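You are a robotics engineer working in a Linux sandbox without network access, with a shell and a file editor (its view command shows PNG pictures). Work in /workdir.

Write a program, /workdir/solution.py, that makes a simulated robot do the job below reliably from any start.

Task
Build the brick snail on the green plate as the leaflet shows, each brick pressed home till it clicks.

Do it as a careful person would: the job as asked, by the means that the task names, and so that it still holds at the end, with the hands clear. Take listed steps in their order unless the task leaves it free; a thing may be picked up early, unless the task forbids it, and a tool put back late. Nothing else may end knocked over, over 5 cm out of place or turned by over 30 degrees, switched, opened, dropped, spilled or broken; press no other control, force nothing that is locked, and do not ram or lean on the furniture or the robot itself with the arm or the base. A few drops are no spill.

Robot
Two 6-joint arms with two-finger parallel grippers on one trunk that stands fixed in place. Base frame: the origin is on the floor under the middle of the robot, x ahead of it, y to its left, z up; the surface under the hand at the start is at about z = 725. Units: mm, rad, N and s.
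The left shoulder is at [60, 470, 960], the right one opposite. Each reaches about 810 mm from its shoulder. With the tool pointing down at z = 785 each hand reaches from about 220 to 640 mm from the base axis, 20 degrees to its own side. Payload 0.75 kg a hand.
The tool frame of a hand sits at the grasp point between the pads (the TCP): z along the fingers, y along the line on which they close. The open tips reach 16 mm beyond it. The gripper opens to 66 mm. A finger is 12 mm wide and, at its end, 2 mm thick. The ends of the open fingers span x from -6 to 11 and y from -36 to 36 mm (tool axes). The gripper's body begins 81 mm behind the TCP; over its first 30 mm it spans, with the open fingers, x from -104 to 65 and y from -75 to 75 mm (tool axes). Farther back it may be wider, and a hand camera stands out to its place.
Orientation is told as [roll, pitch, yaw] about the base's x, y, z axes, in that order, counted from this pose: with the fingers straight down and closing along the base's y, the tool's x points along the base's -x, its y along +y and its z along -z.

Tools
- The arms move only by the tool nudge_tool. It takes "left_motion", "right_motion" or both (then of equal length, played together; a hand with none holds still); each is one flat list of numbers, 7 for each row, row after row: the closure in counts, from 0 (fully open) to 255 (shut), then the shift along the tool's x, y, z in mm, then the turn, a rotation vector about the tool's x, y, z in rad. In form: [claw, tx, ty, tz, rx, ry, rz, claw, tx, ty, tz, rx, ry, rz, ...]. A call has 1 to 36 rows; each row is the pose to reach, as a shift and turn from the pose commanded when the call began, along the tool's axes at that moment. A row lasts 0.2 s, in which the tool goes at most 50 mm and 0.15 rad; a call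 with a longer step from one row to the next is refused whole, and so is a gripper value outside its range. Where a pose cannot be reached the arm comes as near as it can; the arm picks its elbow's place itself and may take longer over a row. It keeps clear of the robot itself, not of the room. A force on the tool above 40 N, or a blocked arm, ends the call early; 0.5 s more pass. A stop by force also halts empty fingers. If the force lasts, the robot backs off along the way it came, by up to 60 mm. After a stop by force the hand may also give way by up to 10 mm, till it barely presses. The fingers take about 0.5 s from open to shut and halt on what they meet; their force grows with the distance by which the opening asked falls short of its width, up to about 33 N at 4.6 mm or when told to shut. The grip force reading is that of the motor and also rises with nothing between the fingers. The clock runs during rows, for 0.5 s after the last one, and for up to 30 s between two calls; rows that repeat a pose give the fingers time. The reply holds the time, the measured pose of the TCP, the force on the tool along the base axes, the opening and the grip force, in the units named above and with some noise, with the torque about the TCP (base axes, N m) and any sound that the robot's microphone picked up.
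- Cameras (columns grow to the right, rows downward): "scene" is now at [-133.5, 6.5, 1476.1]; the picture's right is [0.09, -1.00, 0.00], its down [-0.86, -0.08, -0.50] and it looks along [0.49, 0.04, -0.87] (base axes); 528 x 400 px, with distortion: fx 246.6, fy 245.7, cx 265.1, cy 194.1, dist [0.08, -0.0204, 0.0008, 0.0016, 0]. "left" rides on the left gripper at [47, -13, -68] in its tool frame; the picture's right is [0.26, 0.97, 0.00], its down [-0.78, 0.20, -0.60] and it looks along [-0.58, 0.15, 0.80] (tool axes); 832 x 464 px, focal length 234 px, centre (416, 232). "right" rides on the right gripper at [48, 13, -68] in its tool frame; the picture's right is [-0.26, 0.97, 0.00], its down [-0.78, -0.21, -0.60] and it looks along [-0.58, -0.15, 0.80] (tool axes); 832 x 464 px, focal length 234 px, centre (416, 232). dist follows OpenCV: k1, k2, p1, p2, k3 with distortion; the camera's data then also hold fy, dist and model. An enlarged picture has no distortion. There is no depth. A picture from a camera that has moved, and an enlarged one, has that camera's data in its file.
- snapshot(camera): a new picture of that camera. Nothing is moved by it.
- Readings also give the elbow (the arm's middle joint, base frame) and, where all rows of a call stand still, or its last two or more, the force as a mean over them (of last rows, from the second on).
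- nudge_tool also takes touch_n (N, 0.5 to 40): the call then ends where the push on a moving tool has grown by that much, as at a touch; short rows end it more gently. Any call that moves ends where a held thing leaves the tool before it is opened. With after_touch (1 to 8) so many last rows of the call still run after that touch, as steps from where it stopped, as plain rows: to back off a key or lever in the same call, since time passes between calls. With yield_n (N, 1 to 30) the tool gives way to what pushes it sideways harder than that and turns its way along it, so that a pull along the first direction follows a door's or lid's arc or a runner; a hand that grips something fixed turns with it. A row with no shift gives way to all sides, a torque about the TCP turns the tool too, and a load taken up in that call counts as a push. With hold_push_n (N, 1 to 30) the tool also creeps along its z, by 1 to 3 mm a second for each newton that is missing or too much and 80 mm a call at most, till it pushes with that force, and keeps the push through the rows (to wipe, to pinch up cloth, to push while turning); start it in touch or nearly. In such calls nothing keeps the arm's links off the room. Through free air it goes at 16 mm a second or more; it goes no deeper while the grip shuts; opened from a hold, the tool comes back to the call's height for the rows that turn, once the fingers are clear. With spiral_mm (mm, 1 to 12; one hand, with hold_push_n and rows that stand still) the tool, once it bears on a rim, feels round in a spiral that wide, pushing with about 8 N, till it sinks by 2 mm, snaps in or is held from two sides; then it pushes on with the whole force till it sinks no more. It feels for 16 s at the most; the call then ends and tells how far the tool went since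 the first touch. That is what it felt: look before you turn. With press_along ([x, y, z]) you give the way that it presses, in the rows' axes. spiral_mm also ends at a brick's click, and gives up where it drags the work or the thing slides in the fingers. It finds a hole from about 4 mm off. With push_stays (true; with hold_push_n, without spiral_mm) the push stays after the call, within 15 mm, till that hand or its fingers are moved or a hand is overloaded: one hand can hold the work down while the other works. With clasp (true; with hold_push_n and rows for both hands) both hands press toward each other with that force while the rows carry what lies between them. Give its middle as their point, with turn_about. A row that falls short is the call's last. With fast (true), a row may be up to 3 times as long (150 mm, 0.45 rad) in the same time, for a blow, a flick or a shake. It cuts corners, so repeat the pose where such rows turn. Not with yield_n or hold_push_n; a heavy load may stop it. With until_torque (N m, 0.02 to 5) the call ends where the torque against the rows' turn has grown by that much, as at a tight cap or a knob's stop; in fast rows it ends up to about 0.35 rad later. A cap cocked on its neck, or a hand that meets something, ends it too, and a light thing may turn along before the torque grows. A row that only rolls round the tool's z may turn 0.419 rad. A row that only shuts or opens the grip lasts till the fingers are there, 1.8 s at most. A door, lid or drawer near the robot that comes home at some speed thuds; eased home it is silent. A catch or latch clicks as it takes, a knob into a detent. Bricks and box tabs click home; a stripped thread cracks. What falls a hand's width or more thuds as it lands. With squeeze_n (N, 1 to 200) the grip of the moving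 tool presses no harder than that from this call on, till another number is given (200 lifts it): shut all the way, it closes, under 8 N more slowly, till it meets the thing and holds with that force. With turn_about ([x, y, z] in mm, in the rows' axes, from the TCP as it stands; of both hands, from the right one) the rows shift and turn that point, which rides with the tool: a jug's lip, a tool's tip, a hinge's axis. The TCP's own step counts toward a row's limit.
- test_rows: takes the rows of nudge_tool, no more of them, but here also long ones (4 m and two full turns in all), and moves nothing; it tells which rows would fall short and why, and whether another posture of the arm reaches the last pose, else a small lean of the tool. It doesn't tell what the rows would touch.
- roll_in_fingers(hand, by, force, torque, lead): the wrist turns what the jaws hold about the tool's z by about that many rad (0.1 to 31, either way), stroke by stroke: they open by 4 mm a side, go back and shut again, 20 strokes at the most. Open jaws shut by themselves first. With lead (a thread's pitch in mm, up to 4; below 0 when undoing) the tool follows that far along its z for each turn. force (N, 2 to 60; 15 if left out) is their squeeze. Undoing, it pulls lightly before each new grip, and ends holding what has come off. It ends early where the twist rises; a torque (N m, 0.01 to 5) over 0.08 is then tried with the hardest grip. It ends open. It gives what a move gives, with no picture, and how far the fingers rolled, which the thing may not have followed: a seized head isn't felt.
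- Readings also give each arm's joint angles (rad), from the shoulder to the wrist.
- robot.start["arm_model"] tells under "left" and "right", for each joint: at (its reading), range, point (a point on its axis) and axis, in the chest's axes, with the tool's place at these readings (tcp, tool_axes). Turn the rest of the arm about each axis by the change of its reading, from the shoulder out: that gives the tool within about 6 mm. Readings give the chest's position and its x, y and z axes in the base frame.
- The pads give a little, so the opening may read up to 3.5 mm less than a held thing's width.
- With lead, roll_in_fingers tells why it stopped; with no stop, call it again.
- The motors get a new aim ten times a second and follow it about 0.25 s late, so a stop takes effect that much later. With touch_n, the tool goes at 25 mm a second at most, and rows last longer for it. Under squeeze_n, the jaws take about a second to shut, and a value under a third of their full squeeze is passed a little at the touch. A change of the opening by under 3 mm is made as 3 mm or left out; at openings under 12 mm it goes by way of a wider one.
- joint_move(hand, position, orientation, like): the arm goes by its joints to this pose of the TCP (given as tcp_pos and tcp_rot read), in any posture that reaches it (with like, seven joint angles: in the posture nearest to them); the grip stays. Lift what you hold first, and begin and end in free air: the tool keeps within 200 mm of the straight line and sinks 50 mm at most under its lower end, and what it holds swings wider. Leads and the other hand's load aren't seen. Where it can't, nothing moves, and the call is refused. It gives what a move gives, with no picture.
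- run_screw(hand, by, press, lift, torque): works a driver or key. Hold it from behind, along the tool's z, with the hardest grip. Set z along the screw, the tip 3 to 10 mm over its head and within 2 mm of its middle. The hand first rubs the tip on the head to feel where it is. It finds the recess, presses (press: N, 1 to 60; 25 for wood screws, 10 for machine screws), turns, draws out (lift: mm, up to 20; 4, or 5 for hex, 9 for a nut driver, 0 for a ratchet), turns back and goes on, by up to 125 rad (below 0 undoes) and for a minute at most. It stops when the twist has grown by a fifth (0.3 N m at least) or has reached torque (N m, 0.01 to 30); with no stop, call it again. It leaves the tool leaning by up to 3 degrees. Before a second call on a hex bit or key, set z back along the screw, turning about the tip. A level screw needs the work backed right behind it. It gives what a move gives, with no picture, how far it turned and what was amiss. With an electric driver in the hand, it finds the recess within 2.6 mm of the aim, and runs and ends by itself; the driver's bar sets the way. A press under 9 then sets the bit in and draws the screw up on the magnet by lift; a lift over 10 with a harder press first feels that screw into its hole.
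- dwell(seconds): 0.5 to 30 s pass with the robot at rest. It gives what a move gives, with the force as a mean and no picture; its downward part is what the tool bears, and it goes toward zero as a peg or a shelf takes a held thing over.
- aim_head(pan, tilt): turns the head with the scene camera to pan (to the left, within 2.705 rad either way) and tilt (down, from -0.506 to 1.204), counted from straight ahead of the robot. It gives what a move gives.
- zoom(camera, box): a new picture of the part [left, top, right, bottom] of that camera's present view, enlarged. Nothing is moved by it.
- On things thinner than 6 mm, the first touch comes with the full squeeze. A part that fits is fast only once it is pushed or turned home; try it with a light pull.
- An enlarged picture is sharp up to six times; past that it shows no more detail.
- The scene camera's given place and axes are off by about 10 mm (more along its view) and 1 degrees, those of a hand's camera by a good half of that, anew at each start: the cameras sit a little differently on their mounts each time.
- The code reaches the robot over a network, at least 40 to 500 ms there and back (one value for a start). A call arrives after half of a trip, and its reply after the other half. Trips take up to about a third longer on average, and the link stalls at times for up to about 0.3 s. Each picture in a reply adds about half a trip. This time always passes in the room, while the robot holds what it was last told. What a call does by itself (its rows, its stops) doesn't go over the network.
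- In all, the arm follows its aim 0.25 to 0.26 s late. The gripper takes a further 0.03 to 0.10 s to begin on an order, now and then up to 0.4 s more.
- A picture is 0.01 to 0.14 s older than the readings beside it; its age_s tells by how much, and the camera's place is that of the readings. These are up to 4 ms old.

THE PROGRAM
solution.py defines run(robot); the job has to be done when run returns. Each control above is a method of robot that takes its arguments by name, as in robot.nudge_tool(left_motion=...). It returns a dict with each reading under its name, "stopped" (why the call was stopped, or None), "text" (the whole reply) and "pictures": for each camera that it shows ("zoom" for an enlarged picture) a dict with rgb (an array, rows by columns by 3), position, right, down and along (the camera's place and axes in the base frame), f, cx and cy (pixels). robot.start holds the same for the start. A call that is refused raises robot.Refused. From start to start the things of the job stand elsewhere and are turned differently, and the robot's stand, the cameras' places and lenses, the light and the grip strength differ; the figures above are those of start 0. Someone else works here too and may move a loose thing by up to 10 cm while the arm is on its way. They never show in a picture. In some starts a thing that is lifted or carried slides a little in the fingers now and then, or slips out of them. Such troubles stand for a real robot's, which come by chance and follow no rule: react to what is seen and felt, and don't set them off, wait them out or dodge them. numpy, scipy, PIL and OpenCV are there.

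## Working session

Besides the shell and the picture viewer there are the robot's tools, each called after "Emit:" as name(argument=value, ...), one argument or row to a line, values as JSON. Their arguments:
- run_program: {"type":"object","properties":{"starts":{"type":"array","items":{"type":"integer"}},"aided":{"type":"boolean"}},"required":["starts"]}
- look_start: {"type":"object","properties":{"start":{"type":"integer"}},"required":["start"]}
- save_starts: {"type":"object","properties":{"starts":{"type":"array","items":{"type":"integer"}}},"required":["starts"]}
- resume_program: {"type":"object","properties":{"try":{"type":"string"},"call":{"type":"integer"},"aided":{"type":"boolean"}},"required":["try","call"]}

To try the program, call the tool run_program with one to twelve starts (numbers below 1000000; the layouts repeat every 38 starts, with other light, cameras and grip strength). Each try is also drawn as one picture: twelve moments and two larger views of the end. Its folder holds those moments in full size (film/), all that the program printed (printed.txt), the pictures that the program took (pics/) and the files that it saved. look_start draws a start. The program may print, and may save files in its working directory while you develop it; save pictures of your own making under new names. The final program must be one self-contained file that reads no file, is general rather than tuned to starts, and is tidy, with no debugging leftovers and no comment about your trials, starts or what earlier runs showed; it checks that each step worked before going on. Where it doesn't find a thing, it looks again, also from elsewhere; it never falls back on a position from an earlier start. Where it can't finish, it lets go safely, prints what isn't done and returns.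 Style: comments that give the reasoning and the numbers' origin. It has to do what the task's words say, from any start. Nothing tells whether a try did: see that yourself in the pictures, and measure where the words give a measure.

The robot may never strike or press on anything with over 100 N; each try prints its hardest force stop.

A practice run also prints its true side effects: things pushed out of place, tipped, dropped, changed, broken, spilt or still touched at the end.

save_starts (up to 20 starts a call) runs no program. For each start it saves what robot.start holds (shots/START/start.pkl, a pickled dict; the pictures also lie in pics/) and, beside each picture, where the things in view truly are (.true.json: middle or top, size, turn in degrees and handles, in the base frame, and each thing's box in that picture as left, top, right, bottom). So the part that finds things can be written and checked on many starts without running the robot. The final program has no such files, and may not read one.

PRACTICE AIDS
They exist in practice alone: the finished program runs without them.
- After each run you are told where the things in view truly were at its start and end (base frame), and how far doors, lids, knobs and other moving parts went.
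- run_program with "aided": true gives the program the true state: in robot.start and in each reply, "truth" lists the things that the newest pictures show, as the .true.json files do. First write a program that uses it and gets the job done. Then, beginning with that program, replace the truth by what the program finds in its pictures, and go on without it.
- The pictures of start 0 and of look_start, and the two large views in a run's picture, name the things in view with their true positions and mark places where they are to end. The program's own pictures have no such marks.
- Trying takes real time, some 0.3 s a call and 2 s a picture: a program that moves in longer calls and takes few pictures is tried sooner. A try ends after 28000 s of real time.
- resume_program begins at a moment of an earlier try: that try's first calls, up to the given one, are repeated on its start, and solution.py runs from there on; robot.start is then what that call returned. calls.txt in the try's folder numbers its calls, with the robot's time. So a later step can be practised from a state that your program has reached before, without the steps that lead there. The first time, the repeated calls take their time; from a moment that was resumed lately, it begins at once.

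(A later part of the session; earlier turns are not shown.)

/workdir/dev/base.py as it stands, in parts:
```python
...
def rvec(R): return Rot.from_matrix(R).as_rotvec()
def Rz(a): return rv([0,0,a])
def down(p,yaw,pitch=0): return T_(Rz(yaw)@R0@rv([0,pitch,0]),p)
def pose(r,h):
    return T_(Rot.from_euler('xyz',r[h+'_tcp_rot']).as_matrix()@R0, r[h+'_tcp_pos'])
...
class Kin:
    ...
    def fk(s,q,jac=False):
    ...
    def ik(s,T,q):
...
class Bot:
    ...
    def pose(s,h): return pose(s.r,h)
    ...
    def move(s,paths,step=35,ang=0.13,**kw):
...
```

```bash
cd /workdir; cat > solution.py <<'EOF'
import sys; sys.path.insert(0,'/workdir/dev')
from base import *
np.set_printoptions(suppress=True,linewidth=220,precision=1,formatter={'float':lambda x:'%6.1f'%x})
def run(robot):
    b=Bot(robot); h='right'; k=b.kin[h]
    b.move({'left':[down([300,480,1000],0)],'right':[down([300,-480,1000],0)]})
    T=down([370,-40,850],0.5); b.move({h:[T,T]})
    q0=k.ik(T,b.q(h)); out=[]
    def step(qc,tag,n=1):
        b.move({h:[k.fk(qc)]*n})
        q=k.ik(b.pose(h),b.q(h)); out.append((tag,qc.copy(),q,b.q(h),b.r['right_wrist_force'],b.r['clock']))
        print(tag,round(b.r['clock'],1),'cmd',(qc-q0)*1e3,'q',(q-q0)*1e3,'raw',(b.q(h)-q0)*1e3,'lag',(q-qc)*1e3,b.r['right_wrist_force'])
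    for i in range(6): step(q0,'still')
    q=q0.copy()
    d=np.array([2,4,2,2,2,2])*1e-3
    for i in range(20): q=q+d; step(q,'fwd')
    for i in range(4): step(q,'still')
    for i in range(20): q=q-d; step(q,'back')
    for i in range(12): q=q+np.array([0,6,0,0,0,0])*1e-3; step(q,'sh')
    for i in range(3):
        for s in (1,-1):
            for n in (1,4,10):
                qs=[q+s*d*12*(j+1)/n for j in range(n)]
                b.move({h:[k.fk(x) for x in qs[:-1]]+[k.fk(qs[-1])]}); q=qs[-1]
                qq=k.ik(b.pose(h),b.q(h)); print('ramp',s,n,'lag',(qq-q)*1e3)
    pickle.dump(out,open('log.pkl','wb'))
    print('.'*2100)
EOF
```

```text
(no output)
```

Emit:
run_program(
  starts=[1,7],
  aided=true,
)

```text
start 1: the program ran to its end; ended at 122 s after 82 calls; force stops 0; side effects: none; picture: runs/007_start1/film.png
truly, at the start (base frame, mm): green base plate middle [312.0, -26.0, 730.0], turned -24.0 degrees; yellow two-by-four brick middle [289.0, -239.0, 742.0], turned -90.0 degrees; yellow two-by-four brick middle [409.0, 371.0, 737.0], turned -45.0 degrees; red two-by-four brick middle [311.0, 379.0, 737.0], turned -23.0 degrees; orange two-by-two sloped brick middle [346.0, -292.0, 742.0], turned -93.0 degrees; orange two-by-two sloped brick middle [482.0, 285.0, 737.0], turned -42.0 degrees; red two-by-two building tile middle [352.0, -225.0, 733.0], turned -92.0 degrees; yellow two-by-two brick middle [301.0, 177.0, 742.0], turned 92.0 degrees; yellow two-by-two brick middle [284.0, -319.0, 742.0], turned 87.0 degrees; black round brick middle [283.0, 220.0, 742.0], turned -149.0 degrees; black round brick middle [250.0, 356.0, 737.0], turned -140.0 degrees; white brick tray middle [314.0, 209.0, 732.0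], turned -92.0 degrees; grey brick tray middle [360.0, -265.0, 732.0], turned -93.0 degrees; brick snail leaflet middle [716.0, -72.0, 858.0], turned -86.0 degrees
truly, at the end (base frame, mm): green base plate middle [329.0, -24.0, 730.0], turned -20.0 degrees; yellow two-by-four brick middle [289.0, -239.0, 742.0], turned -90.0 degrees; yellow two-by-four brick middle [409.0, 371.0, 737.0], turned -45.0 degrees; red two-by-four brick middle [311.0, 379.0, 737.0], turned -23.0 degrees; orange two-by-two sloped brick middle [346.0, -292.0, 742.0], turned -93.0 degrees; orange two-by-two sloped brick middle [482.0, 285.0, 737.0], turned -42.0 degrees; red two-by-two building tile middle [352.0, -225.0, 733.0], turned -92.0 degrees; yellow two-by-two brick middle [301.0, 177.0, 742.0], turned 92.0 degrees; yellow two-by-two brick middle [284.0, -319.0, 742.0], turned 87.0 degrees; black round brick middle [283.0, 220.0, 742.0], turned -149.0 degrees; black round brick middle [250.0, 356.0, 737.0], turned -140.0 degrees; grey brick tray middle [360.0, -265.0, 732.0], turned -93.0 degrees; white brick tray middle [314.0, 209.0, 732.0], turned -92.0 degrees; brick snail leaflet middle [716.0, -72.0, 858.0], turned -86.0 degrees
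 10 lag [   2.3   35.4   -3.4   -0.8    6.4    5.1]
ramp 1 1 lag [  -2.1   -6.5  -12.0   -6.8   -2.6    0.0]
ramp 1 4 lag [  -2.3   -7.7  -10.4   -6.6   -0.1   -5.2]
ramp 1 10 lag [ -13.2  -37.5  -19.0   -3.8    1.5   -6.8]
ramp -1 1 lag [   7.6   10.3   -0.9    4.1   12.2   -1.3]
ramp -1 4 lag [   4.6   30.6    2.5   -1.9    0.1    2.1]
ramp -1 10 lag [   3.7   33.4   -0.1   -2.5    2.4    3.2]
.................................................................................................................................................................................................................................................................................................................................................................................................................................................................................................................................................................................................................................................................................................................................................................................................................................................................................................................................................................................................................................................................................................................................................................................................................................................................................................................................................................................................................................................................................................................................................................................................................................................................................................................................................................................................................................................................................................................................................................................................................................................................................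...................................................................................................

start 7: the program ran to its end; ended at 108 s after 82 calls; force stops 0; side effects: none; picture: runs/007_start7/film.png
truly, at the start (base frame, mm): green base plate middle [344.0, -78.0, 730.0], turned -177.0 degrees; yellow two-by-four brick middle [279.0, -249.0, 742.0], turned -81.0 degrees; yellow two-by-four brick middle [455.0, 202.0, 742.0], turned 89.0 degrees; red two-by-four brick middle [400.0, 366.0, 737.0], turned 4.0 degrees; orange two-by-two sloped brick middle [344.0, -292.0, 742.0], turned -84.0 degrees; orange two-by-two sloped brick middle [540.0, 195.0, 737.0], turned 147.0 degrees; red two-by-two building tile middle [339.0, -225.0, 733.0], turned -83.0 degrees; yellow two-by-two brick middle [380.0, 172.0, 742.0], turned 91.0 degrees; yellow two-by-two brick middle [287.0, -329.0, 742.0], turned 96.0 degrees; black round brick middle [332.0, 281.0, 742.0], turned -42.0 degrees; black round brick middle [320.0, 347.0, 737.0], turned -162.0 degrees; white brick tray middle [393.0, 204.0, 732.0], turned -93.0 degrees; grey brick tray middle [353.0, -264.0, 732.0], turned -84.0 degrees; brick snail leaflet middle [724.0, -64.0, 858.0], turned -94.0 degrees
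truly, at the end (base frame, mm): green base plate middle [351.0, -88.0, 730.0], turned -178.0 degrees; yellow two-by-four brick middle [279.0, -249.0, 742.0], turned -81.0 degrees; yellow two-by-four brick middle [455.0, 202.0, 742.0], turned 89.0 degrees; red two-by-four brick middle [400.0, 366.0, 737.0], turned 4.0 degrees; orange two-by-two sloped brick middle [344.0, -292.0, 742.0], turned -84.0 degrees; orange two-by-two sloped brick middle [540.0, 195.0, 737.0], turned 147.0 degrees; red two-by-two building tile middle [339.0, -225.0, 733.0], turned -83.0 degrees; yellow two-by-two brick middle [380.0, 172.0, 742.0], turned 91.0 degrees; yellow two-by-two brick middle [287.0, -329.0, 742.0], turned 96.0 degrees; black round brick middle [332.0, 281.0, 742.0], turned -42.0 degrees; black round brick middle [320.0, 347.0, 737.0], turned -162.0 degrees; grey brick tray middle [353.0, -264.0, 732.0], turned -84.0 degrees; white brick tray middle [393.0, 204.0, 732.0], turned -93.0 degrees; brick snail leaflet middle [724.0, -64.0, 858.0], turned -94.0 degrees
 10 lag [   1.8   41.2   -4.0   -1.9   11.5    1.6]
ramp 1 1 lag [  -3.0   -3.9  -13.9  -10.8    0.7   -0.8]
ramp 1 4 lag [  -4.8   -3.0  -10.5   -7.3    1.8   -0.2]
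ramp 1 10 lag [ -21.2  -35.9  -28.8  -18.8   -7.4   17.1]
ramp -1 1 lag [   3.2   12.1   -4.1    2.1    9.2    1.3]
ramp -1 4 lag [   1.5   37.2    3.2   -1.8    5.7    6.8]
ramp -1 10 lag [   3.6   40.9   -2.0   -4.3    8.9    5.2]
....................................................................................................................................................................................................................................................................................................................................................................................................................................................................................................................................................................................................................................................................................................................................................................................................................................................................................................................................................................................................................................................................................................................................................................................................................................................................................................................................................................................................................................................................................................................................................................................................................................................................................................................................................................................................................................................................................................................................................................................................................................................................................................................................................................................
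```

```bash
cd /workdir; cut -c1-200 runs/007_start1/printed.txt | head -64 | sed 's/raw \[[^]]*\]//'; cut -c1-200 runs/007_start7/printed.txt | head -52 | sed 's/raw \[[^]]*\]//; s/cmd \[[^]]*\]//'
```

```text
still 8.2 cmd [   0.0    0.0    0.0    0.0    0.0    0.0] q [  -2.6   -8.9    7.0    2.4   -2.6    0.6]  lag [  -2.6   -8.9    7.0    2.4   -2.6    0.6] 
still 9.4 cmd [   0.0    0.0    0.0    0.0    0.0    0.0] q [  -2.6   -8.9    7.0    2.4   -2.6    0.6]  lag [  -2.6   -8.9    7.0    2.4   -2.6    0.6] 
still 10.7 cmd [   0.0    0.0    0.0    0.0    0.0    0.0] q [  -2.6   -9.0    6.9    2.4   -2.3    0.6]  lag [  -2.6   -9.0    6.9    2.4   -2.3    0.6]
still 11.9 cmd [   0.0    0.0    0.0    0.0    0.0    0.0] q [  -2.6   -9.0    6.9    2.4   -2.3    0.6]  lag [  -2.6   -9.0    6.9    2.4   -2.3    0.6]
still 13.2 cmd [   0.0    0.0    0.0    0.0    0.0    0.0] q [  -2.6   -9.0    6.9    2.4   -2.3    0.6]  lag [  -2.6   -9.0    6.9    2.4   -2.3    0.6]
still 14.3 cmd [   0.0    0.0    0.0    0.0    0.0    0.0] q [  -2.6   -9.0    6.9    2.4   -2.3    0.6]  lag [  -2.6   -9.0    6.9    2.4   -2.3    0.6]
fwd 15.7 cmd [   2.0    4.0    2.0    2.0    2.0    2.0] q [  -0.5   -8.4    8.6    1.0   -5.1    2.2]  lag [  -2.5  -12.4    6.6   -1.0   -7.1    0.2] [
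fwd 16.9 cmd [   4.0    8.0    4.0    4.0    4.0    4.0] q [   1.6   -4.1    7.3    1.9   -4.0    4.0]  lag [  -2.4  -12.1    3.3   -2.1   -8.0    0.0] [
fwd 18.2 cmd [   6.0   12.0    6.0    6.0    6.0    6.0] q [   4.6    5.0    3.5    1.7    6.3    7.0]  lag [  -1.4   -7.0   -2.5   -4.3    0.3    1.0] [
fwd 19.5 cmd [   8.0   16.0    8.0    8.0    8.0    8.0] q [   5.2    6.8    4.7    5.0    7.3    7.6]  lag [  -2.8   -9.2   -3.3   -3.0   -0.7   -0.4] [
fwd 20.7 cmd [  10.0   20.0   10.0   10.0   10.0   10.0] q [   8.5   14.0    3.5    5.5   13.4   10.7]  lag [  -1.5   -6.0   -6.5   -4.5    3.4    0.7] [
fwd 21.9 cmd [  12.0   24.0   12.0   12.0   12.0   12.0] q [   8.9   13.7    6.2    9.7   10.2    9.8]  lag [  -3.1  -10.3   -5.8   -2.3   -1.8   -2.2] [
fwd 23.2 cmd [  14.0   28.0   14.0   14.0   14.0   14.0] q [  12.6   18.7    8.3    9.8   11.9   13.3]  lag [  -1.4   -9.3   -5.7   -4.2   -2.1   -0.7] [
fwd 24.4 cmd [  16.0   32.0   16.0   16.0   16.0   16.0] q [  16.3   23.0    9.5    8.1   11.7   17.4]  lag [   0.3   -9.0   -6.5   -7.9   -4.3    1.4] [
fwd 25.6 cmd [  18.0   36.0   18.0   18.0   18.0   18.0] q [  15.2   28.6    9.4   15.2   17.5   16.0]  lag [  -2.8   -7.4   -8.6   -2.8   -0.5   -2.0] [
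fwd 26.9 cmd [  20.0   40.0   20.0   20.0   20.0   20.0] q [  20.2   30.6   12.1   13.1   17.1   19.6]  lag [   0.2   -9.4   -7.9   -6.9   -2.9   -0.4] [
fwd 28.0 cmd [  22.0   44.0   22.0   22.0   22.0   22.0] q [  20.6   39.0   17.1   18.5   27.0   19.7]  lag [  -1.4   -5.0   -4.9   -3.5    5.0   -2.3] [
fwd 29.2 cmd [  24.0   48.0   24.0   24.0   24.0   24.0] q [  23.7   40.1   18.4   18.4   22.3   18.8]  lag [  -0.3   -7.9   -5.6   -5.6   -1.7   -5.2] [
fwd 30.5 cmd [  26.0   52.0   26.0   26.0   26.0   26.0] q [  25.5   40.6   26.9   22.5   19.5   25.1]  lag [  -0.5  -11.4    0.9   -3.5   -6.5   -0.9] [
fwd 31.8 cmd [  28.0   56.0   28.0   28.0   28.0   28.0] q [  28.2   48.2   24.8   22.2   28.6   25.4]  lag [   0.2   -7.8   -3.2   -5.8    0.6   -2.6] [
fwd 32.9 cmd [  30.0   60.0   30.0   30.0   30.0   30.0] q [  28.6   52.6   24.5   25.4   29.0   31.7]  lag [  -1.4   -7.4   -5.5   -4.6   -1.0    1.7] [
fwd 34.2 cmd [  32.0   64.0   32.0   32.0   32.0   32.0] q [  31.2   55.6   26.0   26.1   29.8   31.8]  lag [  -0.8   -8.4   -6.0   -5.9   -2.2   -0.2] [
fwd 35.3 cmd [  34.0   68.0   34.0   34.0   34.0   34.0] q [  33.6   56.5   28.2   27.4   30.6   33.6]  lag [  -0.4  -11.5   -5.8   -6.6   -3.4   -0.4] [
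fwd 36.5 cmd [  36.0   72.0   36.0   36.0   36.0   36.0] q [  33.9   62.8   27.4   30.7   34.8   34.5]  lag [  -2.1   -9.2   -8.6   -5.3   -1.2   -1.5] [
fwd 37.8 cmd [  38.0   76.0   38.0   38.0   38.0   38.0] q [  35.1   71.0   27.1   34.9   42.9   33.7]  lag [  -2.9   -5.0  -10.9   -3.1    4.9   -4.3] [
fwd 39.0 cmd [  40.0   80.0   40.0   40.0   40.0   40.0] q [  37.8   70.9   36.0   35.6   37.2   33.8]  lag [  -2.2   -9.1   -4.0   -4.4   -2.8   -6.2] [
still 40.2 cmd [  40.0   80.0   40.0   40.0   40.0   40.0] q [  37.7   70.8   36.6   35.6   36.7   33.7]  lag [  -2.3   -9.2   -3.4   -4.4   -3.3   -6.3]
still 41.6 cmd [  40.0   80.0   40.0   40.0   40.0   40.0] q [  37.7   70.8   36.6   35.6   36.7   33.7]  lag [  -2.3   -9.2   -3.4   -4.4   -3.3   -6.3]
still 42.7 cmd [  40.0   80.0   40.0   40.0   40.0   40.0] q [  37.7   70.8   36.6   35.6   36.7   33.7]  lag [  -2.3   -9.2   -3.4   -4.4   -3.3   -6.3]
still 44.0 cmd [  40.0   80.0   40.0   40.0   40.0   40.0] q [  37.7   70.8   36.6   35.6   36.7   33.7]  lag [  -2.3   -9.2   -3.4   -4.4   -3.3   -6.3]
back 45.2 cmd [  38.0   76.0   38.0   38.0   38.0   38.0] q [  37.9   70.1   37.4   34.8   39.3   34.0]  lag [  -0.1   -5.9   -0.6   -3.2    1.3   -4.0] 
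back 46.4 cmd [  36.0   72.0   36.0   36.0   36.0   36.0] q [  37.8   70.9   35.5   34.7   40.4   34.0]  lag [   1.8   -1.1   -0.5   -1.3    4.4   -2.0] 
back 47.8 cmd [  34.0   68.0   34.0   34.0   34.0   34.0] q [  38.1   69.6   35.0   34.1   30.2   34.9]  lag [   4.1    1.6    1.0    0.1   -3.8    0.9] 
back 49.1 cmd [  32.0   64.0   32.0   32.0   32.0   32.0] q [  37.2   70.9   32.3   27.3   34.8   35.0]  lag [   5.2    6.9    0.3   -4.7    2.8    3.0] 
back 50.4 cmd [  30.0   60.0   30.0   30.0   30.0   30.0] q [  35.1   71.2   24.5   26.0   36.1   33.8]  lag [   5.1   11.2   -5.5   -4.0    6.1    3.8] 
back 51.6 cmd [  28.0   56.0   28.0   28.0   28.0   28.0] q [  32.9   69.7   23.3   23.9   35.3   33.4]  lag [   4.9   13.7   -4.7   -4.1    7.3    5.4] 
back 52.8 cmd [  26.0   52.0   26.0   26.0   26.0   26.0] q [  28.9   70.0   22.0   23.4   30.7   27.7]  lag [   2.9   18.0   -4.0   -2.6    4.7    1.7] 
back 54.0 cmd [  24.0   48.0   24.0   24.0   24.0   24.0] q [  27.6   70.4   21.5   22.9   25.4   27.7]  lag [   3.6   22.4   -2.5   -1.1    1.4    3.7] 
back 55.3 cmd [  22.0   44.0   22.0   22.0   22.0   22.0] q [  27.1   70.2   21.8   20.6   25.3   29.0]  lag [   5.1   26.2   -0.2   -1.4    3.3    7.0] 
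back 56.5 cmd [  20.0   40.0   20.0   20.0   20.0   20.0] q [  23.5   69.8   22.9   19.7   19.4   25.8]  lag [   3.5   29.8    2.9   -0.3   -0.6    5.8] 
back 57.8 cmd [  18.0   36.0   18.0   18.0   18.0   18.0] q [  22.8   70.5   16.6   18.1   22.3   25.7]  lag [   4.8   34.5   -1.4    0.1    4.3    7.7] 
back 59.1 cmd [  16.0   32.0   16.0   16.0   16.0   16.0] q [  19.9   67.6   14.8   17.3   21.6   23.3]  lag [   3.9   35.6   -1.2    1.3    5.6    7.3] 
back 60.4 cmd [  14.0   28.0   14.0   14.0   14.0   14.0] q [  18.4   62.9   10.1   14.0   22.2   16.3]  lag [   4.4   34.9   -3.9   -0.0    8.2    2.3] 
back 61.6 cmd [  12.0   24.0   12.0   12.0   12.0   12.0] q [  15.9   60.2   10.9   12.1   18.2   16.5]  lag [   3.9   36.2   -1.1    0.1    6.2    4.5] 
back 62.8 cmd [  10.0   20.0   10.0   10.0   10.0   10.0] q [  12.4   53.6    7.7   12.4   13.4   15.4]  lag [   2.4   33.6   -2.3    2.4    3.4    5.4] 
back 64.3 cmd [   8.0   16.0    8.0    8.0    8.0    8.0] q [  10.9   52.9    4.9   10.9   15.1    9.5]  lag [   2.9   36.9   -3.1    2.9    7.1    1.5] 
back 65.5 cmd [   6.0   12.0    6.0    6.0    6.0    6.0] q [   9.5   48.4    5.0    6.4   13.7    5.7]  lag [   3.5   36.4   -1.0    0.4    7.7   -0.3] 
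back 66.7 cmd [   4.0    8.0    4.0    4.0    4.0    4.0] q [   8.1   41.0    3.0    5.7    5.7    6.8]  lag [   4.1   33.0   -1.0    1.7    1.7    2.8] 
back 67.8 cmd [   2.0    4.0    2.0    2.0    2.0    2.0] q [   5.5   36.9    2.4    5.1    7.2    4.5]  lag [   3.5   32.9    0.4    3.1    5.2    2.5] 
back 69.0 cmd [   0.0    0.0    0.0    0.0    0.0    0.0] q [   4.7   30.7    2.8   -1.8   -0.4    6.1]  lag [   4.7   30.7    2.8   -1.8   -0.4    6.1] 
sh 70.3 cmd [   0.0    6.0    0.0    0.0    0.0    0.0] q [   4.7   30.7    2.8   -1.8   -0.4    6.1]  lag [   4.7   24.7    2.8   -1.8   -0.4    6.1] [-
sh 71.6 cmd [   0.0   12.0    0.0    0.0    0.0    0.0] q [   3.4   31.2    3.3   -1.3   -5.0    4.7]  lag [   3.4   19.2    3.3   -1.3   -5.0    4.7] [0
sh 72.8 cmd [   0.0   18.0    0.0    0.0    0.0    0.0] q [   3.8   32.1    1.5   -2.3   -1.5    4.4]  lag [   3.8   14.1    1.5   -2.3   -1.5    4.4] [-
sh 74.2 cmd [   0.0   24.0    0.0    0.0    0.0    0.0] q [   2.6   32.2    1.0   -0.5   -1.9    2.5]  lag [   2.6    8.2    1.0   -0.5   -1.9    2.5] [-
sh 75.4 cmd [   0.0   30.0    0.0    0.0    0.0    0.0] q [   2.5   31.0    2.2   -2.2   -5.4    6.0]  lag [   2.5    1.0    2.2   -2.2   -5.4    6.0] [1
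sh 76.6 cmd [   0.0   36.0    0.0    0.0    0.0    0.0] q [   2.0   30.7    1.7   -0.4   -1.1    4.0]  lag [   2.0   -5.3    1.7   -0.4   -1.1    4.0] [-
sh 77.8 cmd [   0.0   42.0    0.0    0.0    0.0    0.0] q [   2.1   31.5    0.2   -0.4   -0.4    4.1]  lag [   2.1  -10.5    0.2   -0.4   -0.4    4.1] [-
sh 79.1 cmd [   0.0   48.0    0.0    0.0    0.0    0.0] q [   2.2   36.1    1.9   -1.4   -4.0    4.4]  lag [   2.2  -11.9    1.9   -1.4   -4.0    4.4] [-
sh 80.3 cmd [   0.0   54.0    0.0    0.0    0.0    0.0] q [   2.3   43.2    0.9   -1.5    1.1    5.4]  lag [   2.3  -10.8    0.9   -1.5    1.1    5.4] [-
sh 81.5 cmd [   0.0   60.0    0.0    0.0    0.0    0.0] q [   2.6   47.6   -0.0   -1.5   -2.4    5.7]  lag [   2.6  -12.4   -0.0   -1.5   -2.4    5.7] [-
sh 82.6 cmd [   0.0   66.0    0.0    0.0    0.0    0.0] q [   1.8   57.8    0.6    0.1    1.5    4.1]  lag [   1.8   -8.2    0.6    0.1    1.5    4.1] [-
sh 83.9 cmd [   0.0   72.0    0.0    0.0    0.0    0.0] q [   1.9   59.8    0.9    0.1   -0.7    4.2]  lag [   1.9  -12.2    0.9    0.1   -0.7    4.2] [-
ramp 1 1 lag [  -4.1   -8.6   -8.9   -4.0    0.4   -4.1]
ramp 1 4 lag [  -3.5   -8.2  -13.0   -5.5    2.4   -4.6]
still 8.2  q [  -2.5   -6.4    5.3   -1.0    3.8    6.8]  lag [  -2.5   -6.4    5.3   -1.0    3.8    6.8] 
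still 9.2  q [  -2.5   -6.4    5.3   -1.0    3.8    6.8]  lag [  -2.5   -6.4    5.3   -1.0    3.8    6.8] 
still 10.3  q [  -2.5   -6.4    5.3   -1.0    3.8    6.8]  lag [  -2.5   -6.4    5.3   -1.0    3.8    6.8]
still 11.4  q [  -2.5   -6.4    5.3   -1.0    3.8    6.8]  lag [  -2.5   -6.4    5.3   -1.0    3.8    6.8]
still 12.4  q [  -2.5   -6.4    5.3   -1.0    3.8    6.8]  lag [  -2.5   -6.4    5.3   -1.0    3.8    6.8]
still 13.4  q [  -2.5   -6.4    5.3   -1.0    3.8    6.8]  lag [  -2.5   -6.4    5.3   -1.0    3.8    6.8]
fwd 14.5  q [  -0.4   -4.8    4.4   -2.9    4.0    6.5]  lag [  -2.4   -8.8    2.4   -4.9    2.0    4.5] [
fwd 15.5  q [   1.5   -0.6    4.7   -0.6    4.0    5.7]  lag [  -2.5   -8.6    0.7   -4.6   -0.0    1.7] [
fwd 16.6  q [   2.1    7.3    6.2    1.2    9.3    6.6]  lag [  -3.9   -4.7    0.2   -4.8    3.3    0.6] [
fwd 17.6  q [   5.4    9.3    6.9    2.1    8.5    6.6]  lag [  -2.6   -6.7   -1.1   -5.9    0.5   -1.4] [
fwd 18.7  q [   7.7   16.1    6.3    3.0   15.1    8.5]  lag [  -2.3   -3.9   -3.7   -7.0    5.1   -1.5] [
fwd 19.8  q [   9.7   18.2    5.9    4.0   15.2   11.2]  lag [  -2.3   -5.8   -6.1   -8.0    3.2   -0.8] [
fwd 20.8  q [  11.5   23.9    7.3    4.0   17.2   10.8]  lag [  -2.5   -4.1   -6.7  -10.0    3.2   -3.2] [
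fwd 21.9  q [  13.8   25.1   10.4    6.3   16.4   19.4]  lag [  -2.2   -6.9   -5.6   -9.7    0.4    3.4] [
fwd 22.9  q [  15.0   29.4   12.5    8.8   16.6   19.6]  lag [  -3.0   -6.6   -5.5   -9.2   -1.4    1.6] [
fwd 24.0  q [  16.0   33.3   13.3   14.6   20.3   20.7]  lag [  -4.0   -6.7   -6.7   -5.4    0.3    0.7] [
fwd 25.0  q [  18.9   38.7   11.9   13.9   21.2   23.6]  lag [  -3.1   -5.3  -10.1   -8.1   -0.8    1.6] [
fwd 26.1  q [  21.5   42.1   18.9   14.2   22.0   24.8]  lag [  -2.5   -5.9   -5.1   -9.8   -2.0    0.8] [
fwd 27.1  q [  21.8   49.1   18.7   21.1   27.7   24.7]  lag [  -4.2   -2.9   -7.3   -4.9    1.7   -1.3] [
fwd 28.2  q [  25.7   53.8   16.8   20.6   32.0   28.4]  lag [  -2.3   -2.2  -11.2   -7.4    4.0    0.4] [
fwd 29.2  q [  29.3   55.1   22.0   20.5   29.0   30.8]  lag [  -0.7   -4.9   -8.0   -9.5   -1.0    0.8] [
fwd 30.3  q [  28.8   60.2   23.4   27.5   30.4   30.9]  lag [  -3.2   -3.8   -8.6   -4.5   -1.6   -1.1] [
fwd 31.3  q [  30.7   62.8   26.2   27.7   31.7   31.4]  lag [  -3.3   -5.2   -7.8   -6.3   -2.3   -2.6] [
fwd 32.6  q [  33.8   64.4   33.5   28.0   32.0   37.8]  lag [  -2.2   -7.6   -2.5   -8.0   -4.0    1.8] [
fwd 33.6  q [  36.5   71.0   32.2   28.2   39.2   39.8]  lag [  -1.5   -5.0   -5.8   -9.8    1.2    1.8] [
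fwd 34.7  q [  37.8   75.7   30.7   28.7   40.3   41.7]  lag [  -2.2   -4.3   -9.3  -11.3    0.3    1.7] [
still 35.8  q [  37.8   75.9   30.8   28.7   40.1   41.7]  lag [  -2.2   -4.1   -9.2  -11.3    0.1    1.7]
still 36.8  q [  37.8   75.9   30.8   28.7   40.1   41.7]  lag [  -2.2   -4.1   -9.2  -11.3    0.1    1.7]
still 37.9  q [  37.8   75.9   30.8   28.7   40.1   41.7]  lag [  -2.2   -4.1   -9.2  -11.3    0.1    1.7]
still 38.9  q [  37.8   75.9   30.8   28.7   40.1   41.7]  lag [  -2.2   -4.1   -9.2  -11.3    0.1    1.7]
back 39.9  q [  37.8   74.8   33.2   30.9   41.0   39.9]  lag [  -0.2   -1.2   -4.8   -7.1    3.0    1.9] 
back 41.0  q [  37.5   75.1   32.8   31.8   42.9   39.3]  lag [   1.5    3.1   -3.2   -4.2    6.9    3.3] 
back 42.0  q [  35.9   75.9   30.7   28.8   43.3   38.7]  lag [   1.9    7.9   -3.3   -5.2    9.3    4.7] 
back 43.1  q [  33.2   76.0   30.7   28.8   37.5   37.2]  lag [   1.2   12.0   -1.3   -3.2    5.5    5.2] 
back 44.2  q [  31.8   75.0   29.7   29.5   36.8   35.8]  lag [   1.8   15.0   -0.3   -0.5    6.8    5.8] 
back 45.2  q [  30.9   76.1   24.3   23.9   38.1   34.8]  lag [   2.9   20.1   -3.7   -4.1   10.1    6.8] 
back 46.3  q [  26.9   75.1   20.5   21.7   33.6   31.9]  lag [   0.9   23.1   -5.5   -4.3    7.6    5.9] 
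back 47.3  q [  25.4   74.9   18.7   20.7   30.4   28.9]  lag [   1.4   26.9   -5.3   -3.3    6.4    4.9] 
back 48.4  q [  24.4   74.2   19.1   18.0   29.8   30.8]  lag [   2.4   30.2   -2.9   -4.0    7.8    8.8] 
back 49.4  q [  20.5   74.6   18.2   18.7   27.7   28.8]  lag [   0.5   34.6   -1.8   -1.3    7.7    8.8] 
back 50.5  q [  19.6   76.0    9.8   14.1   28.6   20.6]  lag [   1.6   40.0   -8.2   -3.9   10.6    2.6] 
back 51.5  q [  18.4   70.3    9.8   12.3   23.9   22.4]  lag [   2.4   38.3   -6.2   -3.7    7.9    6.4] 
back 52.6  q [  15.1   68.4    8.8   11.0   25.2   19.6]  lag [   1.1   40.4   -5.2   -3.0   11.2    5.6] 
back 53.6  q [  13.4   62.3    8.3    8.9   19.2   19.1]  lag [   1.4   38.3   -3.7   -3.1    7.2    7.1] 
back 54.8  q [  10.9   55.7    6.1    8.1   12.4   10.3]  lag [   0.9   35.7   -3.9   -1.9    2.4    0.3] 
back 55.9  q [   7.7   55.3    7.3    8.0   11.7    8.1]  lag [  -0.3   39.3   -0.7   -0.0    3.7    0.1] 
back 56.9  q [   7.5   52.5    2.9    2.8   13.4    8.7]  lag [   1.5   40.5   -3.1   -3.2    7.4    2.7] 
back 58.0  q [   6.1   44.2    5.1    1.4    8.0    8.1]  lag [   2.1   36.2    1.1   -2.6    4.0    4.1] 
back 59.0  q [   3.3   36.0    1.9    1.4    3.7    5.5]  lag [   1.3   32.0   -0.1   -0.6    1.7    3.5] 
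back 60.1  q [   1.8   35.8   -3.3   -0.0    8.7    5.5]  lag [   1.8   35.8   -3.3   -0.0    8.7    5.5] 
sh 61.1  q [   1.4   34.6   -1.5   -0.0    5.9    5.1]  lag [   1.4   28.6   -1.5   -0.0    5.9    5.1] [3
sh 62.1  q [   1.3   35.1   -2.3   -3.8    3.3    5.2]  lag [   1.3   23.1   -2.3   -3.8    3.3    5.2] [0
```

```bash
cd /workdir; python3 -c "
import sys; sys.path.insert(0,'dev')
from base import *
np.set_printoptions(suppress=True,linewidth=220,precision=1,formatter={'float':lambda x:'%6.1f'%x})
for s in (1,):
    st=pickle.load(open(f'shots/{s}/start.pkl','rb')); k=Kin(st,'right')
    L=pickle.load(open(f'runs/007_start{s}/log.pkl','rb')); q0=L[0][1]
    for tag,qc,q,raw,F,t in L[4:]:
        A=k.fk(q);B=k.fk(raw)
        print('%5s'%tag,'raw',(raw-q0)*1e3,'lag',(raw-qc)*1e3,'read-fk(raw)',A[:3,3]-B[:3,3],rvec(A[:3,:3]@B[:3,:3].T)*1e3)
"
```

```text
still raw [  -2.2   -8.9    7.0    1.8   -4.5    1.7] lag [  -2.2   -8.9    7.0    1.8   -4.5    1.7] read-fk(raw) [  -0.2   -0.4    0.1] [  -1.2    1.7    0.5]
still raw [  -2.2   -8.9    7.0    1.8   -4.5    1.7] lag [  -2.2   -8.9    7.0    1.8   -4.5    1.7] read-fk(raw) [  -0.2   -0.4    0.1] [  -1.2    1.7    0.5]
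  fwd raw [  -0.2   -6.9    7.0    1.8   -4.5    1.7] lag [  -2.2  -10.9    5.0   -0.2   -6.5   -0.3] read-fk(raw) [   0.1   -0.3    0.3] [  -0.0   -0.9   -0.5]
  fwd raw [   1.8   -2.9    7.0    1.8   -4.5    3.7] lag [  -2.2  -10.9    3.0   -2.2   -8.5   -0.3] read-fk(raw) [   0.0   -0.1    0.5] [   0.4   -0.2   -0.5]
  fwd raw [   4.8    5.1    3.0    1.8    4.5    6.7] lag [  -1.2   -6.9   -3.0   -4.2   -1.5    0.7] read-fk(raw) [  -0.2   -0.5   -0.1] [  -1.8    1.2   -0.5]
  fwd raw [   4.8    7.1    3.0    4.8    8.5    6.7] lag [  -3.2   -8.9   -5.0   -3.2    0.5   -1.3] read-fk(raw) [  -0.3   -0.1   -0.3] [  -0.1    0.3   -0.6]
  fwd raw [   8.8   14.1    3.0    6.8   11.5   10.7] lag [  -1.2   -5.9   -7.0   -3.2    1.5    0.7] read-fk(raw) [   0.0   -0.7   -0.1] [  -2.6    0.3    0.2]
  fwd raw [   8.8   16.1    3.0    9.8   11.5   10.7] lag [  -3.2   -7.9   -9.0   -2.2   -0.5   -1.3] read-fk(raw) [  -0.3   -0.3    0.4] [   0.4   -0.4    1.1]
  fwd raw [  13.8   19.1    8.0    9.8   11.5   13.7] lag [  -0.2   -8.9   -6.0   -4.2   -2.5   -0.3] read-fk(raw) [   0.4   -0.5    0.1] [  -0.2    0.2   -0.8]
  fwd raw [  15.8   24.1    8.0    9.8   11.5   17.7] lag [  -0.2   -7.9   -8.0   -6.2   -4.5    1.7] read-fk(raw) [  -0.1   -0.4    0.1] [  -1.4   -0.9    1.4]
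  fwd raw [  15.8   28.1    8.0   13.8   18.5   17.7] lag [  -2.2   -7.9  -10.0   -4.2    0.5   -0.3] read-fk(raw) [  -0.1   -0.2   -0.6] [   0.1    1.6    0.6]
  fwd raw [  18.8   31.1   10.0   13.8   18.5   18.7] lag [  -1.2   -8.9  -10.0   -6.2   -1.5   -1.3] read-fk(raw) [  -0.7    0.1   -0.3] [  -0.7   -0.4    0.8]
  fwd raw [  20.8   40.1   17.0   18.8   27.5   18.7] lag [  -1.2   -3.9   -5.0   -3.2    5.5   -3.3] read-fk(raw) [   0.3    0.1    0.5] [   1.0   -1.1   -1.1]
  fwd raw [  23.8   40.1   19.0   18.8   22.5   20.7] lag [  -0.2   -7.9   -5.0   -5.2   -1.5   -3.3] read-fk(raw) [   0.2    0.1    0.1] [   0.5   -0.6    1.9]
  fwd raw [  25.8   42.1   24.0   22.8   22.5   25.7] lag [  -0.2   -9.9   -2.0   -3.2   -3.5   -0.3] read-fk(raw) [   0.1   -0.2   -0.0] [   1.2   -1.1    0.4]
  fwd raw [  27.8   49.1   24.0   22.8   29.5   25.7] lag [  -0.2   -6.9   -4.0   -5.2    1.5   -2.3] read-fk(raw) [  -0.1    0.1    0.2] [   0.5   -0.9    0.9]
  fwd raw [  27.8   52.1   24.0   25.8   29.5   29.7] lag [  -2.2   -7.9   -6.0   -4.2   -0.5   -0.3] read-fk(raw) [  -0.3    0.1   -0.4] [  -0.7   -0.2   -1.0]
  fwd raw [  30.8   56.1   26.0   25.8   29.5   32.7] lag [  -1.2   -7.9   -6.0   -6.2   -2.5    0.7] read-fk(raw) [  -0.2    0.2    0.3] [   0.5    0.2    1.2]
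  fwd raw [  32.8   58.1   26.0   25.8   30.5   32.7] lag [  -1.2   -9.9   -8.0   -8.2   -3.5   -1.3] read-fk(raw) [  -0.9    0.0    0.3] [   0.2    1.5   -0.7]
  fwd raw [  32.8   63.1   28.0   30.8   34.5   32.7] lag [  -3.2   -8.9   -8.0   -5.2   -1.5   -3.3] read-fk(raw) [  -0.4    0.5    0.3] [   0.3   -0.5   -0.6]
  fwd raw [  34.8   70.1   29.0   34.8   41.5   32.7] lag [  -3.2   -5.9   -9.0   -3.2    3.5   -5.3] read-fk(raw) [  -0.0    0.3    0.1] [  -0.4    0.3   -0.7]
  fwd raw [  37.8   70.1   36.0   34.8   36.5   34.7] lag [  -2.2   -9.9   -4.0   -5.2   -3.5   -5.3] read-fk(raw) [  -0.3   -0.1   -0.4] [  -0.7    1.6    0.6]
still raw [  37.8   70.1   38.0   34.8   36.5   34.7] lag [  -2.2   -9.9   -2.0   -5.2   -3.5   -5.3] read-fk(raw) [   0.1    0.3    0.0] [   0.9    0.5    0.6]
still raw [  37.8   70.1   38.0   34.8   36.5   34.7] lag [  -2.2   -9.9   -2.0   -5.2   -3.5   -5.3] read-fk(raw) [   0.1    0.3    0.0] [   0.9    0.5    0.6]
still raw [  37.8   70.1   38.0   34.8   36.5   34.7] lag [  -2.2   -9.9   -2.0   -5.2   -3.5   -5.3] read-fk(raw) [   0.1    0.3    0.0] [   0.9    0.5    0.6]
still raw [  37.8   70.1   38.0   34.8   36.5   34.7] lag [  -2.2   -9.9   -2.0   -5.2   -3.5   -5.3] read-fk(raw) [   0.1    0.3    0.0] [   0.9    0.5    0.6]
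 back raw [  37.8   70.1   38.0   34.8   37.5   34.7] lag [  -0.2   -5.9   -0.0   -3.2   -0.5   -3.3] read-fk(raw) [  -0.1   -0.1    0.2] [  -0.9    0.8    0.8]
 back raw [  37.8   72.1   36.0   34.8   39.5   34.7] lag [   1.8    0.1   -0.0   -1.2    3.5   -1.3] read-fk(raw) [   0.1    0.1    0.7] [   0.7   -0.4    0.8]
 back raw [  37.8   72.1   33.0   34.8   32.5   34.7] lag [   3.8    4.1   -1.0    0.8   -1.5    0.7] read-fk(raw) [   0.1    0.2    0.7] [   2.0   -2.1    0.3]
 back raw [  36.8   72.1   33.0   27.8   34.5   34.7] lag [   4.8    8.1    1.0   -4.2    2.5    2.7] read-fk(raw) [   0.1    0.3    0.8] [   1.1   -1.2    0.3]
 back raw [  34.8   72.1   26.0   25.8   34.5   34.7] lag [   4.8   12.1   -4.0   -4.2    4.5    4.7] read-fk(raw) [  -0.0    0.3    0.9] [   0.8   -0.2    1.3]
 back raw [  32.8   70.1   22.0   23.8   36.5   32.7] lag [   4.8   14.1   -6.0   -4.2    8.5    4.7] read-fk(raw) [  -0.1   -0.1   -0.2] [   0.2   -0.2   -0.6]
 back raw [  29.8   70.1   22.0   23.8   30.5   27.7] lag [   3.8   18.1   -4.0   -2.2    4.5    1.7] read-fk(raw) [   0.4   -0.3    0.1] [  -0.2   -0.2   -0.8]
 back raw [  27.8   70.1   21.0   22.8   25.5   27.7] lag [   3.8   22.1   -3.0   -1.2    1.5    3.7] read-fk(raw) [  -0.0   -0.2   -0.3] [  -0.5    0.5   -0.3]
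 back raw [  25.8   70.1   21.0   20.8   25.5   27.7] lag [   3.8   26.1   -1.0   -1.2    3.5    5.7] read-fk(raw) [  -0.7    0.2   -0.3] [  -0.8    0.2    0.1]
 back raw [  23.8   70.1   22.0   18.8   20.5   25.7] lag [   3.8   30.1    2.0   -1.2    0.5    5.7] read-fk(raw) [  -0.0    0.0   -0.1] [   0.9    0.3   -0.8]
 back raw [  22.8   70.1   17.0   16.8   22.5   25.7] lag [   4.8   34.1   -1.0   -1.2    4.5    7.7] read-fk(raw) [  -0.1    0.2   -0.1] [   0.9    0.9   -0.6]
 back raw [  20.8   68.1   14.0   16.8   22.5   23.7] lag [   4.8   36.1   -2.0    0.8    6.5    7.7] read-fk(raw) [   0.3   -0.2    0.0] [   0.7    0.1   -0.8]
 back raw [  18.8   65.1    8.0   13.8   22.5   17.7] lag [   4.8   37.1   -6.0   -0.2    8.5    3.7] read-fk(raw) [  -0.0   -0.3    0.5] [   0.5    0.0    0.9]
 back raw [  15.8   61.1    8.0   13.8   20.5   15.7] lag [   3.8   37.1   -4.0    1.8    8.5    3.7] read-fk(raw) [   0.0   -0.5   -0.4] [  -0.8   -1.5   -0.1]
 back raw [  11.8   54.1    8.0   11.8   11.5   15.7] lag [   1.8   34.1   -2.0    1.8    1.5    5.7] read-fk(raw) [  -0.5    0.1    0.4] [  -0.5    1.1    0.7]
 back raw [   9.8   52.1    5.0   11.8   15.5    8.7] lag [   1.8   36.1   -3.0    3.8    7.5    0.7] read-fk(raw) [  -0.4    0.2   -0.4] [  -0.8   -0.5    0.7]
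 back raw [   9.8   49.1    3.0    4.8   13.5    6.7] lag [   3.8   37.1   -3.0   -1.2    7.5    0.7] read-fk(raw) [  -0.5   -0.4   -0.2] [  -0.4    2.2    0.2]
 back raw [   8.8   42.1    3.0    4.8    6.5    6.7] lag [   4.8   34.1   -1.0    0.8    2.5    2.7] read-fk(raw) [   0.4    0.1    0.5] [   2.0   -0.4   -1.1]
 back raw [   4.8   38.1    1.0    4.8    6.5    4.7] lag [   2.8   34.1   -1.0    2.8    4.5    2.7] read-fk(raw) [  -0.6   -0.1    0.2] [  -0.6    0.8    0.8]
 back raw [   2.8   31.1    1.0   -2.2    1.5    4.7] lag [   2.8   31.1    1.0   -2.2    1.5    4.7] read-fk(raw) [  -0.9    0.5   -0.3] [   0.6   -0.0    0.4]
   sh raw [   2.8   31.1    1.0   -2.2    1.5    4.7] lag [   2.8   25.1    1.0   -2.2    1.5    4.7] read-fk(raw) [  -0.9    0.5   -0.3] [   0.6   -0.0    0.4]
   sh raw [   2.8   31.1    3.0   -2.2   -4.5    4.7] lag [   2.8   19.1    3.0   -2.2   -4.5    4.7] read-fk(raw) [  -0.4    0.3   -0.1] [   0.5    0.6    0.4]
   sh raw [   2.8   31.1    3.0   -2.2   -2.5    4.7] lag [   2.8   13.1    3.0   -2.2   -2.5    4.7] read-fk(raw) [  -0.4    0.4   -0.1] [  -0.5    0.3    1.4]
   sh raw [   2.8   31.1    1.0   -2.2   -4.5    4.7] lag [   2.8    7.1    1.0   -2.2   -4.5    4.7] read-fk(raw) [  -0.5   -0.4   -0.6] [  -2.0    3.5    1.4]
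   sh raw [   1.8   31.1   -0.0   -2.2   -4.5    4.7] lag [   1.8    1.1   -0.0   -2.2   -4.5    4.7] read-fk(raw) [  -0.5   -0.2   -0.6] [  -0.9    0.6   -0.6]
   sh raw [   1.8   31.1    1.0   -0.2   -0.5    4.7] lag [   1.8   -4.9    1.0   -0.2   -0.5    4.7] read-fk(raw) [  -0.1    0.0   -0.0] [   0.1   -0.3    1.0]
   sh raw [   1.8   31.1   -0.0   -0.2   -0.5    4.7] lag [   1.8  -10.9   -0.0   -0.2   -0.5    4.7] read-fk(raw) [  -0.2   -0.0   -0.3] [  -0.7    0.3    1.0]
   sh raw [   1.8   37.1    1.0   -0.2   -4.5    4.7] lag [   1.8  -10.9    1.0   -0.2   -4.5    4.7] read-fk(raw) [  -0.1   -0.2    0.3] [  -1.0   -0.7    1.1]
   sh raw [   1.8   44.1   -0.0   -0.2    1.5    4.7] lag [   1.8   -9.9   -0.0   -0.2    1.5    4.7] read-fk(raw) [  -0.1   -0.0    0.2] [  -0.4   -1.3    0.3]
   sh raw [   1.8   47.1   -0.0   -0.2   -2.5    4.7] lag [   1.8  -12.9   -0.0   -0.2   -2.5    4.7] read-fk(raw) [  -0.2    0.0   -0.3] [  -1.2   -0.7    0.3]
   sh raw [   1.8   58.1    1.0   -0.2    1.5    4.7] lag [   1.8   -7.9    1.0   -0.2    1.5    4.7] read-fk(raw) [   0.0    0.2    0.2] [   0.8   -0.1    0.5]
   sh raw [   1.8   61.1   -0.0   -0.2   -0.5    4.7] lag [   1.8  -10.9   -0.0   -0.2   -0.5    4.7] read-fk(raw) [  -0.1    0.0    0.5] [   0.8   -0.1    0.5]
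```

```bash
cd /workdir; python3 -c "
import sys; sys.path.insert(0,'dev')
from base import *
np.set_printoptions(suppress=True,linewidth=220,precision=1,formatter={'float':lambda x:'%6.1f'%x})
for s in (1,7):
    st=pickle.load(open(f'shots/{s}/start.pkl','rb')); k=Kin(st,'right')
    L=pickle.load(open(f'runs/007_start{s}/log.pkl','rb')); q0=L[0][1]
    A0=k.fk(q0); d=A0[:2,3]-k.pt[1][:2]; az=np.arctan2(d[1],d[0]); Z=Rz(-az)
    E=[]
    for tag,qc,q,raw,F,t in L:
        A=k.fk(q);B=k.fk(qc)
        E.append(np.r_[Z@(A[:3,3]-B[:3,3]),Z@rvec(A[:3,:3]@B[:3,:3].T)*1e3,Z@np.array(F)])
        if s==1 and (len(E)>44 or 5<len(E)<27): print('%5s'%tag,E[-1])
    E=np.array(E)
    print('fwd',E[11:26].mean(0),E[11:26].std(0)); print('back',E[42:50].mean(0),E[42:50].std(0))
"
```

```text
still [  -0.6   -0.9    2.8    2.3   -4.4   -4.0   -9.8   -0.1    0.2]
  fwd [   0.9   -1.5    4.7   -0.9  -12.9   -2.4   -5.7   -1.0    2.9]
  fwd [   2.0   -1.7    5.5   -2.0  -16.9   -1.8   -0.9    0.2    1.3]
  fwd [   1.5   -1.5    4.4   -4.0   -9.2   -1.0   -6.1    0.6    0.4]
  fwd [   2.2   -2.0    5.7   -2.7  -13.2   -1.4   -2.5    0.0    1.9]
  fwd [   2.0   -1.6    5.0   -4.2   -9.1   -0.6   -5.9    0.5   -0.5]
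  fwd [   3.4   -2.0    7.0   -1.9  -18.0   -0.1    1.4   -0.1    1.4]
  fwd [   3.3   -1.5    6.4   -3.7  -17.1    0.7    1.3   -0.1    3.1]
  fwd [   4.0   -1.3    6.4   -7.2  -19.8    1.6   -0.5   -0.3    1.9]
  fwd [   3.7   -1.9    6.1   -2.2  -16.6    0.2    0.1    0.1    1.0]
  fwd [   4.3   -1.1    6.9   -6.1  -20.3    3.1    1.4   -0.1    1.9]
  fwd [   1.2   -1.4    3.9   -2.9   -5.0    2.3   -9.2   -0.4    0.6]
  fwd [   3.2   -1.2    5.5   -4.4  -15.4    6.9    3.2   -0.3    2.0]
  fwd [   2.6   -0.9    5.5   -2.8  -17.1    1.6   -4.9   -0.4    1.6]
  fwd [   2.0   -0.9    4.8   -4.8  -10.5    5.0   -7.0   -0.0    1.2]
  fwd [   3.1   -1.5    5.1   -4.0  -14.1   -1.3   -1.8    0.1    0.9]
  fwd [   3.6   -1.4    5.7   -4.9  -16.8    1.7   -3.0   -0.3    2.2]
  fwd [   4.3   -1.3    7.2   -5.4  -20.9    2.5    0.9   -0.4    2.0]
  fwd [   4.5   -1.9    6.7   -4.0  -19.2    1.5    0.1   -0.2    0.8]
  fwd [   3.4   -1.9    5.3   -1.7  -11.2    2.8   -3.5   -0.2    1.5]
  fwd [   3.4   -1.8    5.4   -2.5  -16.2    5.6    3.1    0.6    2.1]
 back [  -4.4    1.7  -16.8    1.5   34.7   -3.8    4.6    0.3   -3.2]
 back [  -5.3    2.0  -18.4    2.3   41.0    0.5    1.8    0.6   -3.7]
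 back [  -5.9    1.9  -18.7    0.1   43.1    3.8    0.0    0.3   -4.3]
 back [  -4.1    2.4  -17.0    1.3   33.7    0.7    8.1    0.6   -1.7]
 back [  -5.2    2.4  -17.4    2.7   38.6    0.0    4.4    0.1   -3.1]
 back [  -4.4    2.1  -17.0   -1.9   33.1   -0.8    4.8    0.9   -2.5]
   sh [  -3.7    2.1  -13.8   -1.9   27.1   -0.8   -1.6   -0.3   -2.3]
   sh [  -2.3    1.5  -11.0   -1.4   17.5   -0.8    1.4    0.1   -2.6]
   sh [  -1.9    1.6   -7.9   -2.3   14.2    0.2   -0.8    0.6   -1.2]
   sh [  -0.9    1.3   -4.6   -0.5    7.3    0.2   -4.5   -0.1   -0.8]
   sh [   0.3    0.9   -1.2   -2.3   -2.3   -2.8    3.7    0.9    1.3]
   sh [   0.4    1.0    2.3   -0.5   -4.7   -1.8   -5.9    0.2    0.6]
   sh [   1.4    1.0    5.5   -0.6  -10.7   -1.8   -3.6    0.2    0.5]
   sh [   1.8    0.9    5.7   -1.5  -14.0   -1.7   -5.1    0.6    1.0]
   sh [   1.0    0.9    5.4   -1.7   -8.9   -2.5   -3.4    0.3    2.1]
   sh [   2.2    1.1    6.5   -1.7  -14.9   -2.5   -1.4   -0.3    1.8]
   sh [   0.7    1.0    4.1   -0.1   -6.1   -2.3  -10.5    0.9    0.5]
   sh [   1.6    1.0    6.1   -0.1  -12.1   -2.3   -2.8    0.1    2.7]
fwd [   3.3   -1.5    5.9   -3.9  -15.9    2.3   -1.2   -0.1    1.6] [   0.8    0.4    0.9    1.5    4.1    2.1    3.5    0.3    0.6]
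back [  -5.0    2.1  -17.6    0.6   38.1    0.2    3.7    0.4   -3.2] [   0.6    0.3    0.7    1.5    3.6    2.1    2.7    0.5    0.8]
fwd [   3.0   -2.8    4.4   -7.3  -12.3    0.1   -0.4   -0.2    1.8] [   0.6    0.3    0.5    2.0    2.6    1.8    1.6    0.6    0.6]
back [  -5.2    0.3  -18.8   -2.2   40.7   -1.7    3.0    0.2   -2.9] [   0.7    0.4    1.2    1.5    4.3    1.9    4.0    0.6    1.1]
```

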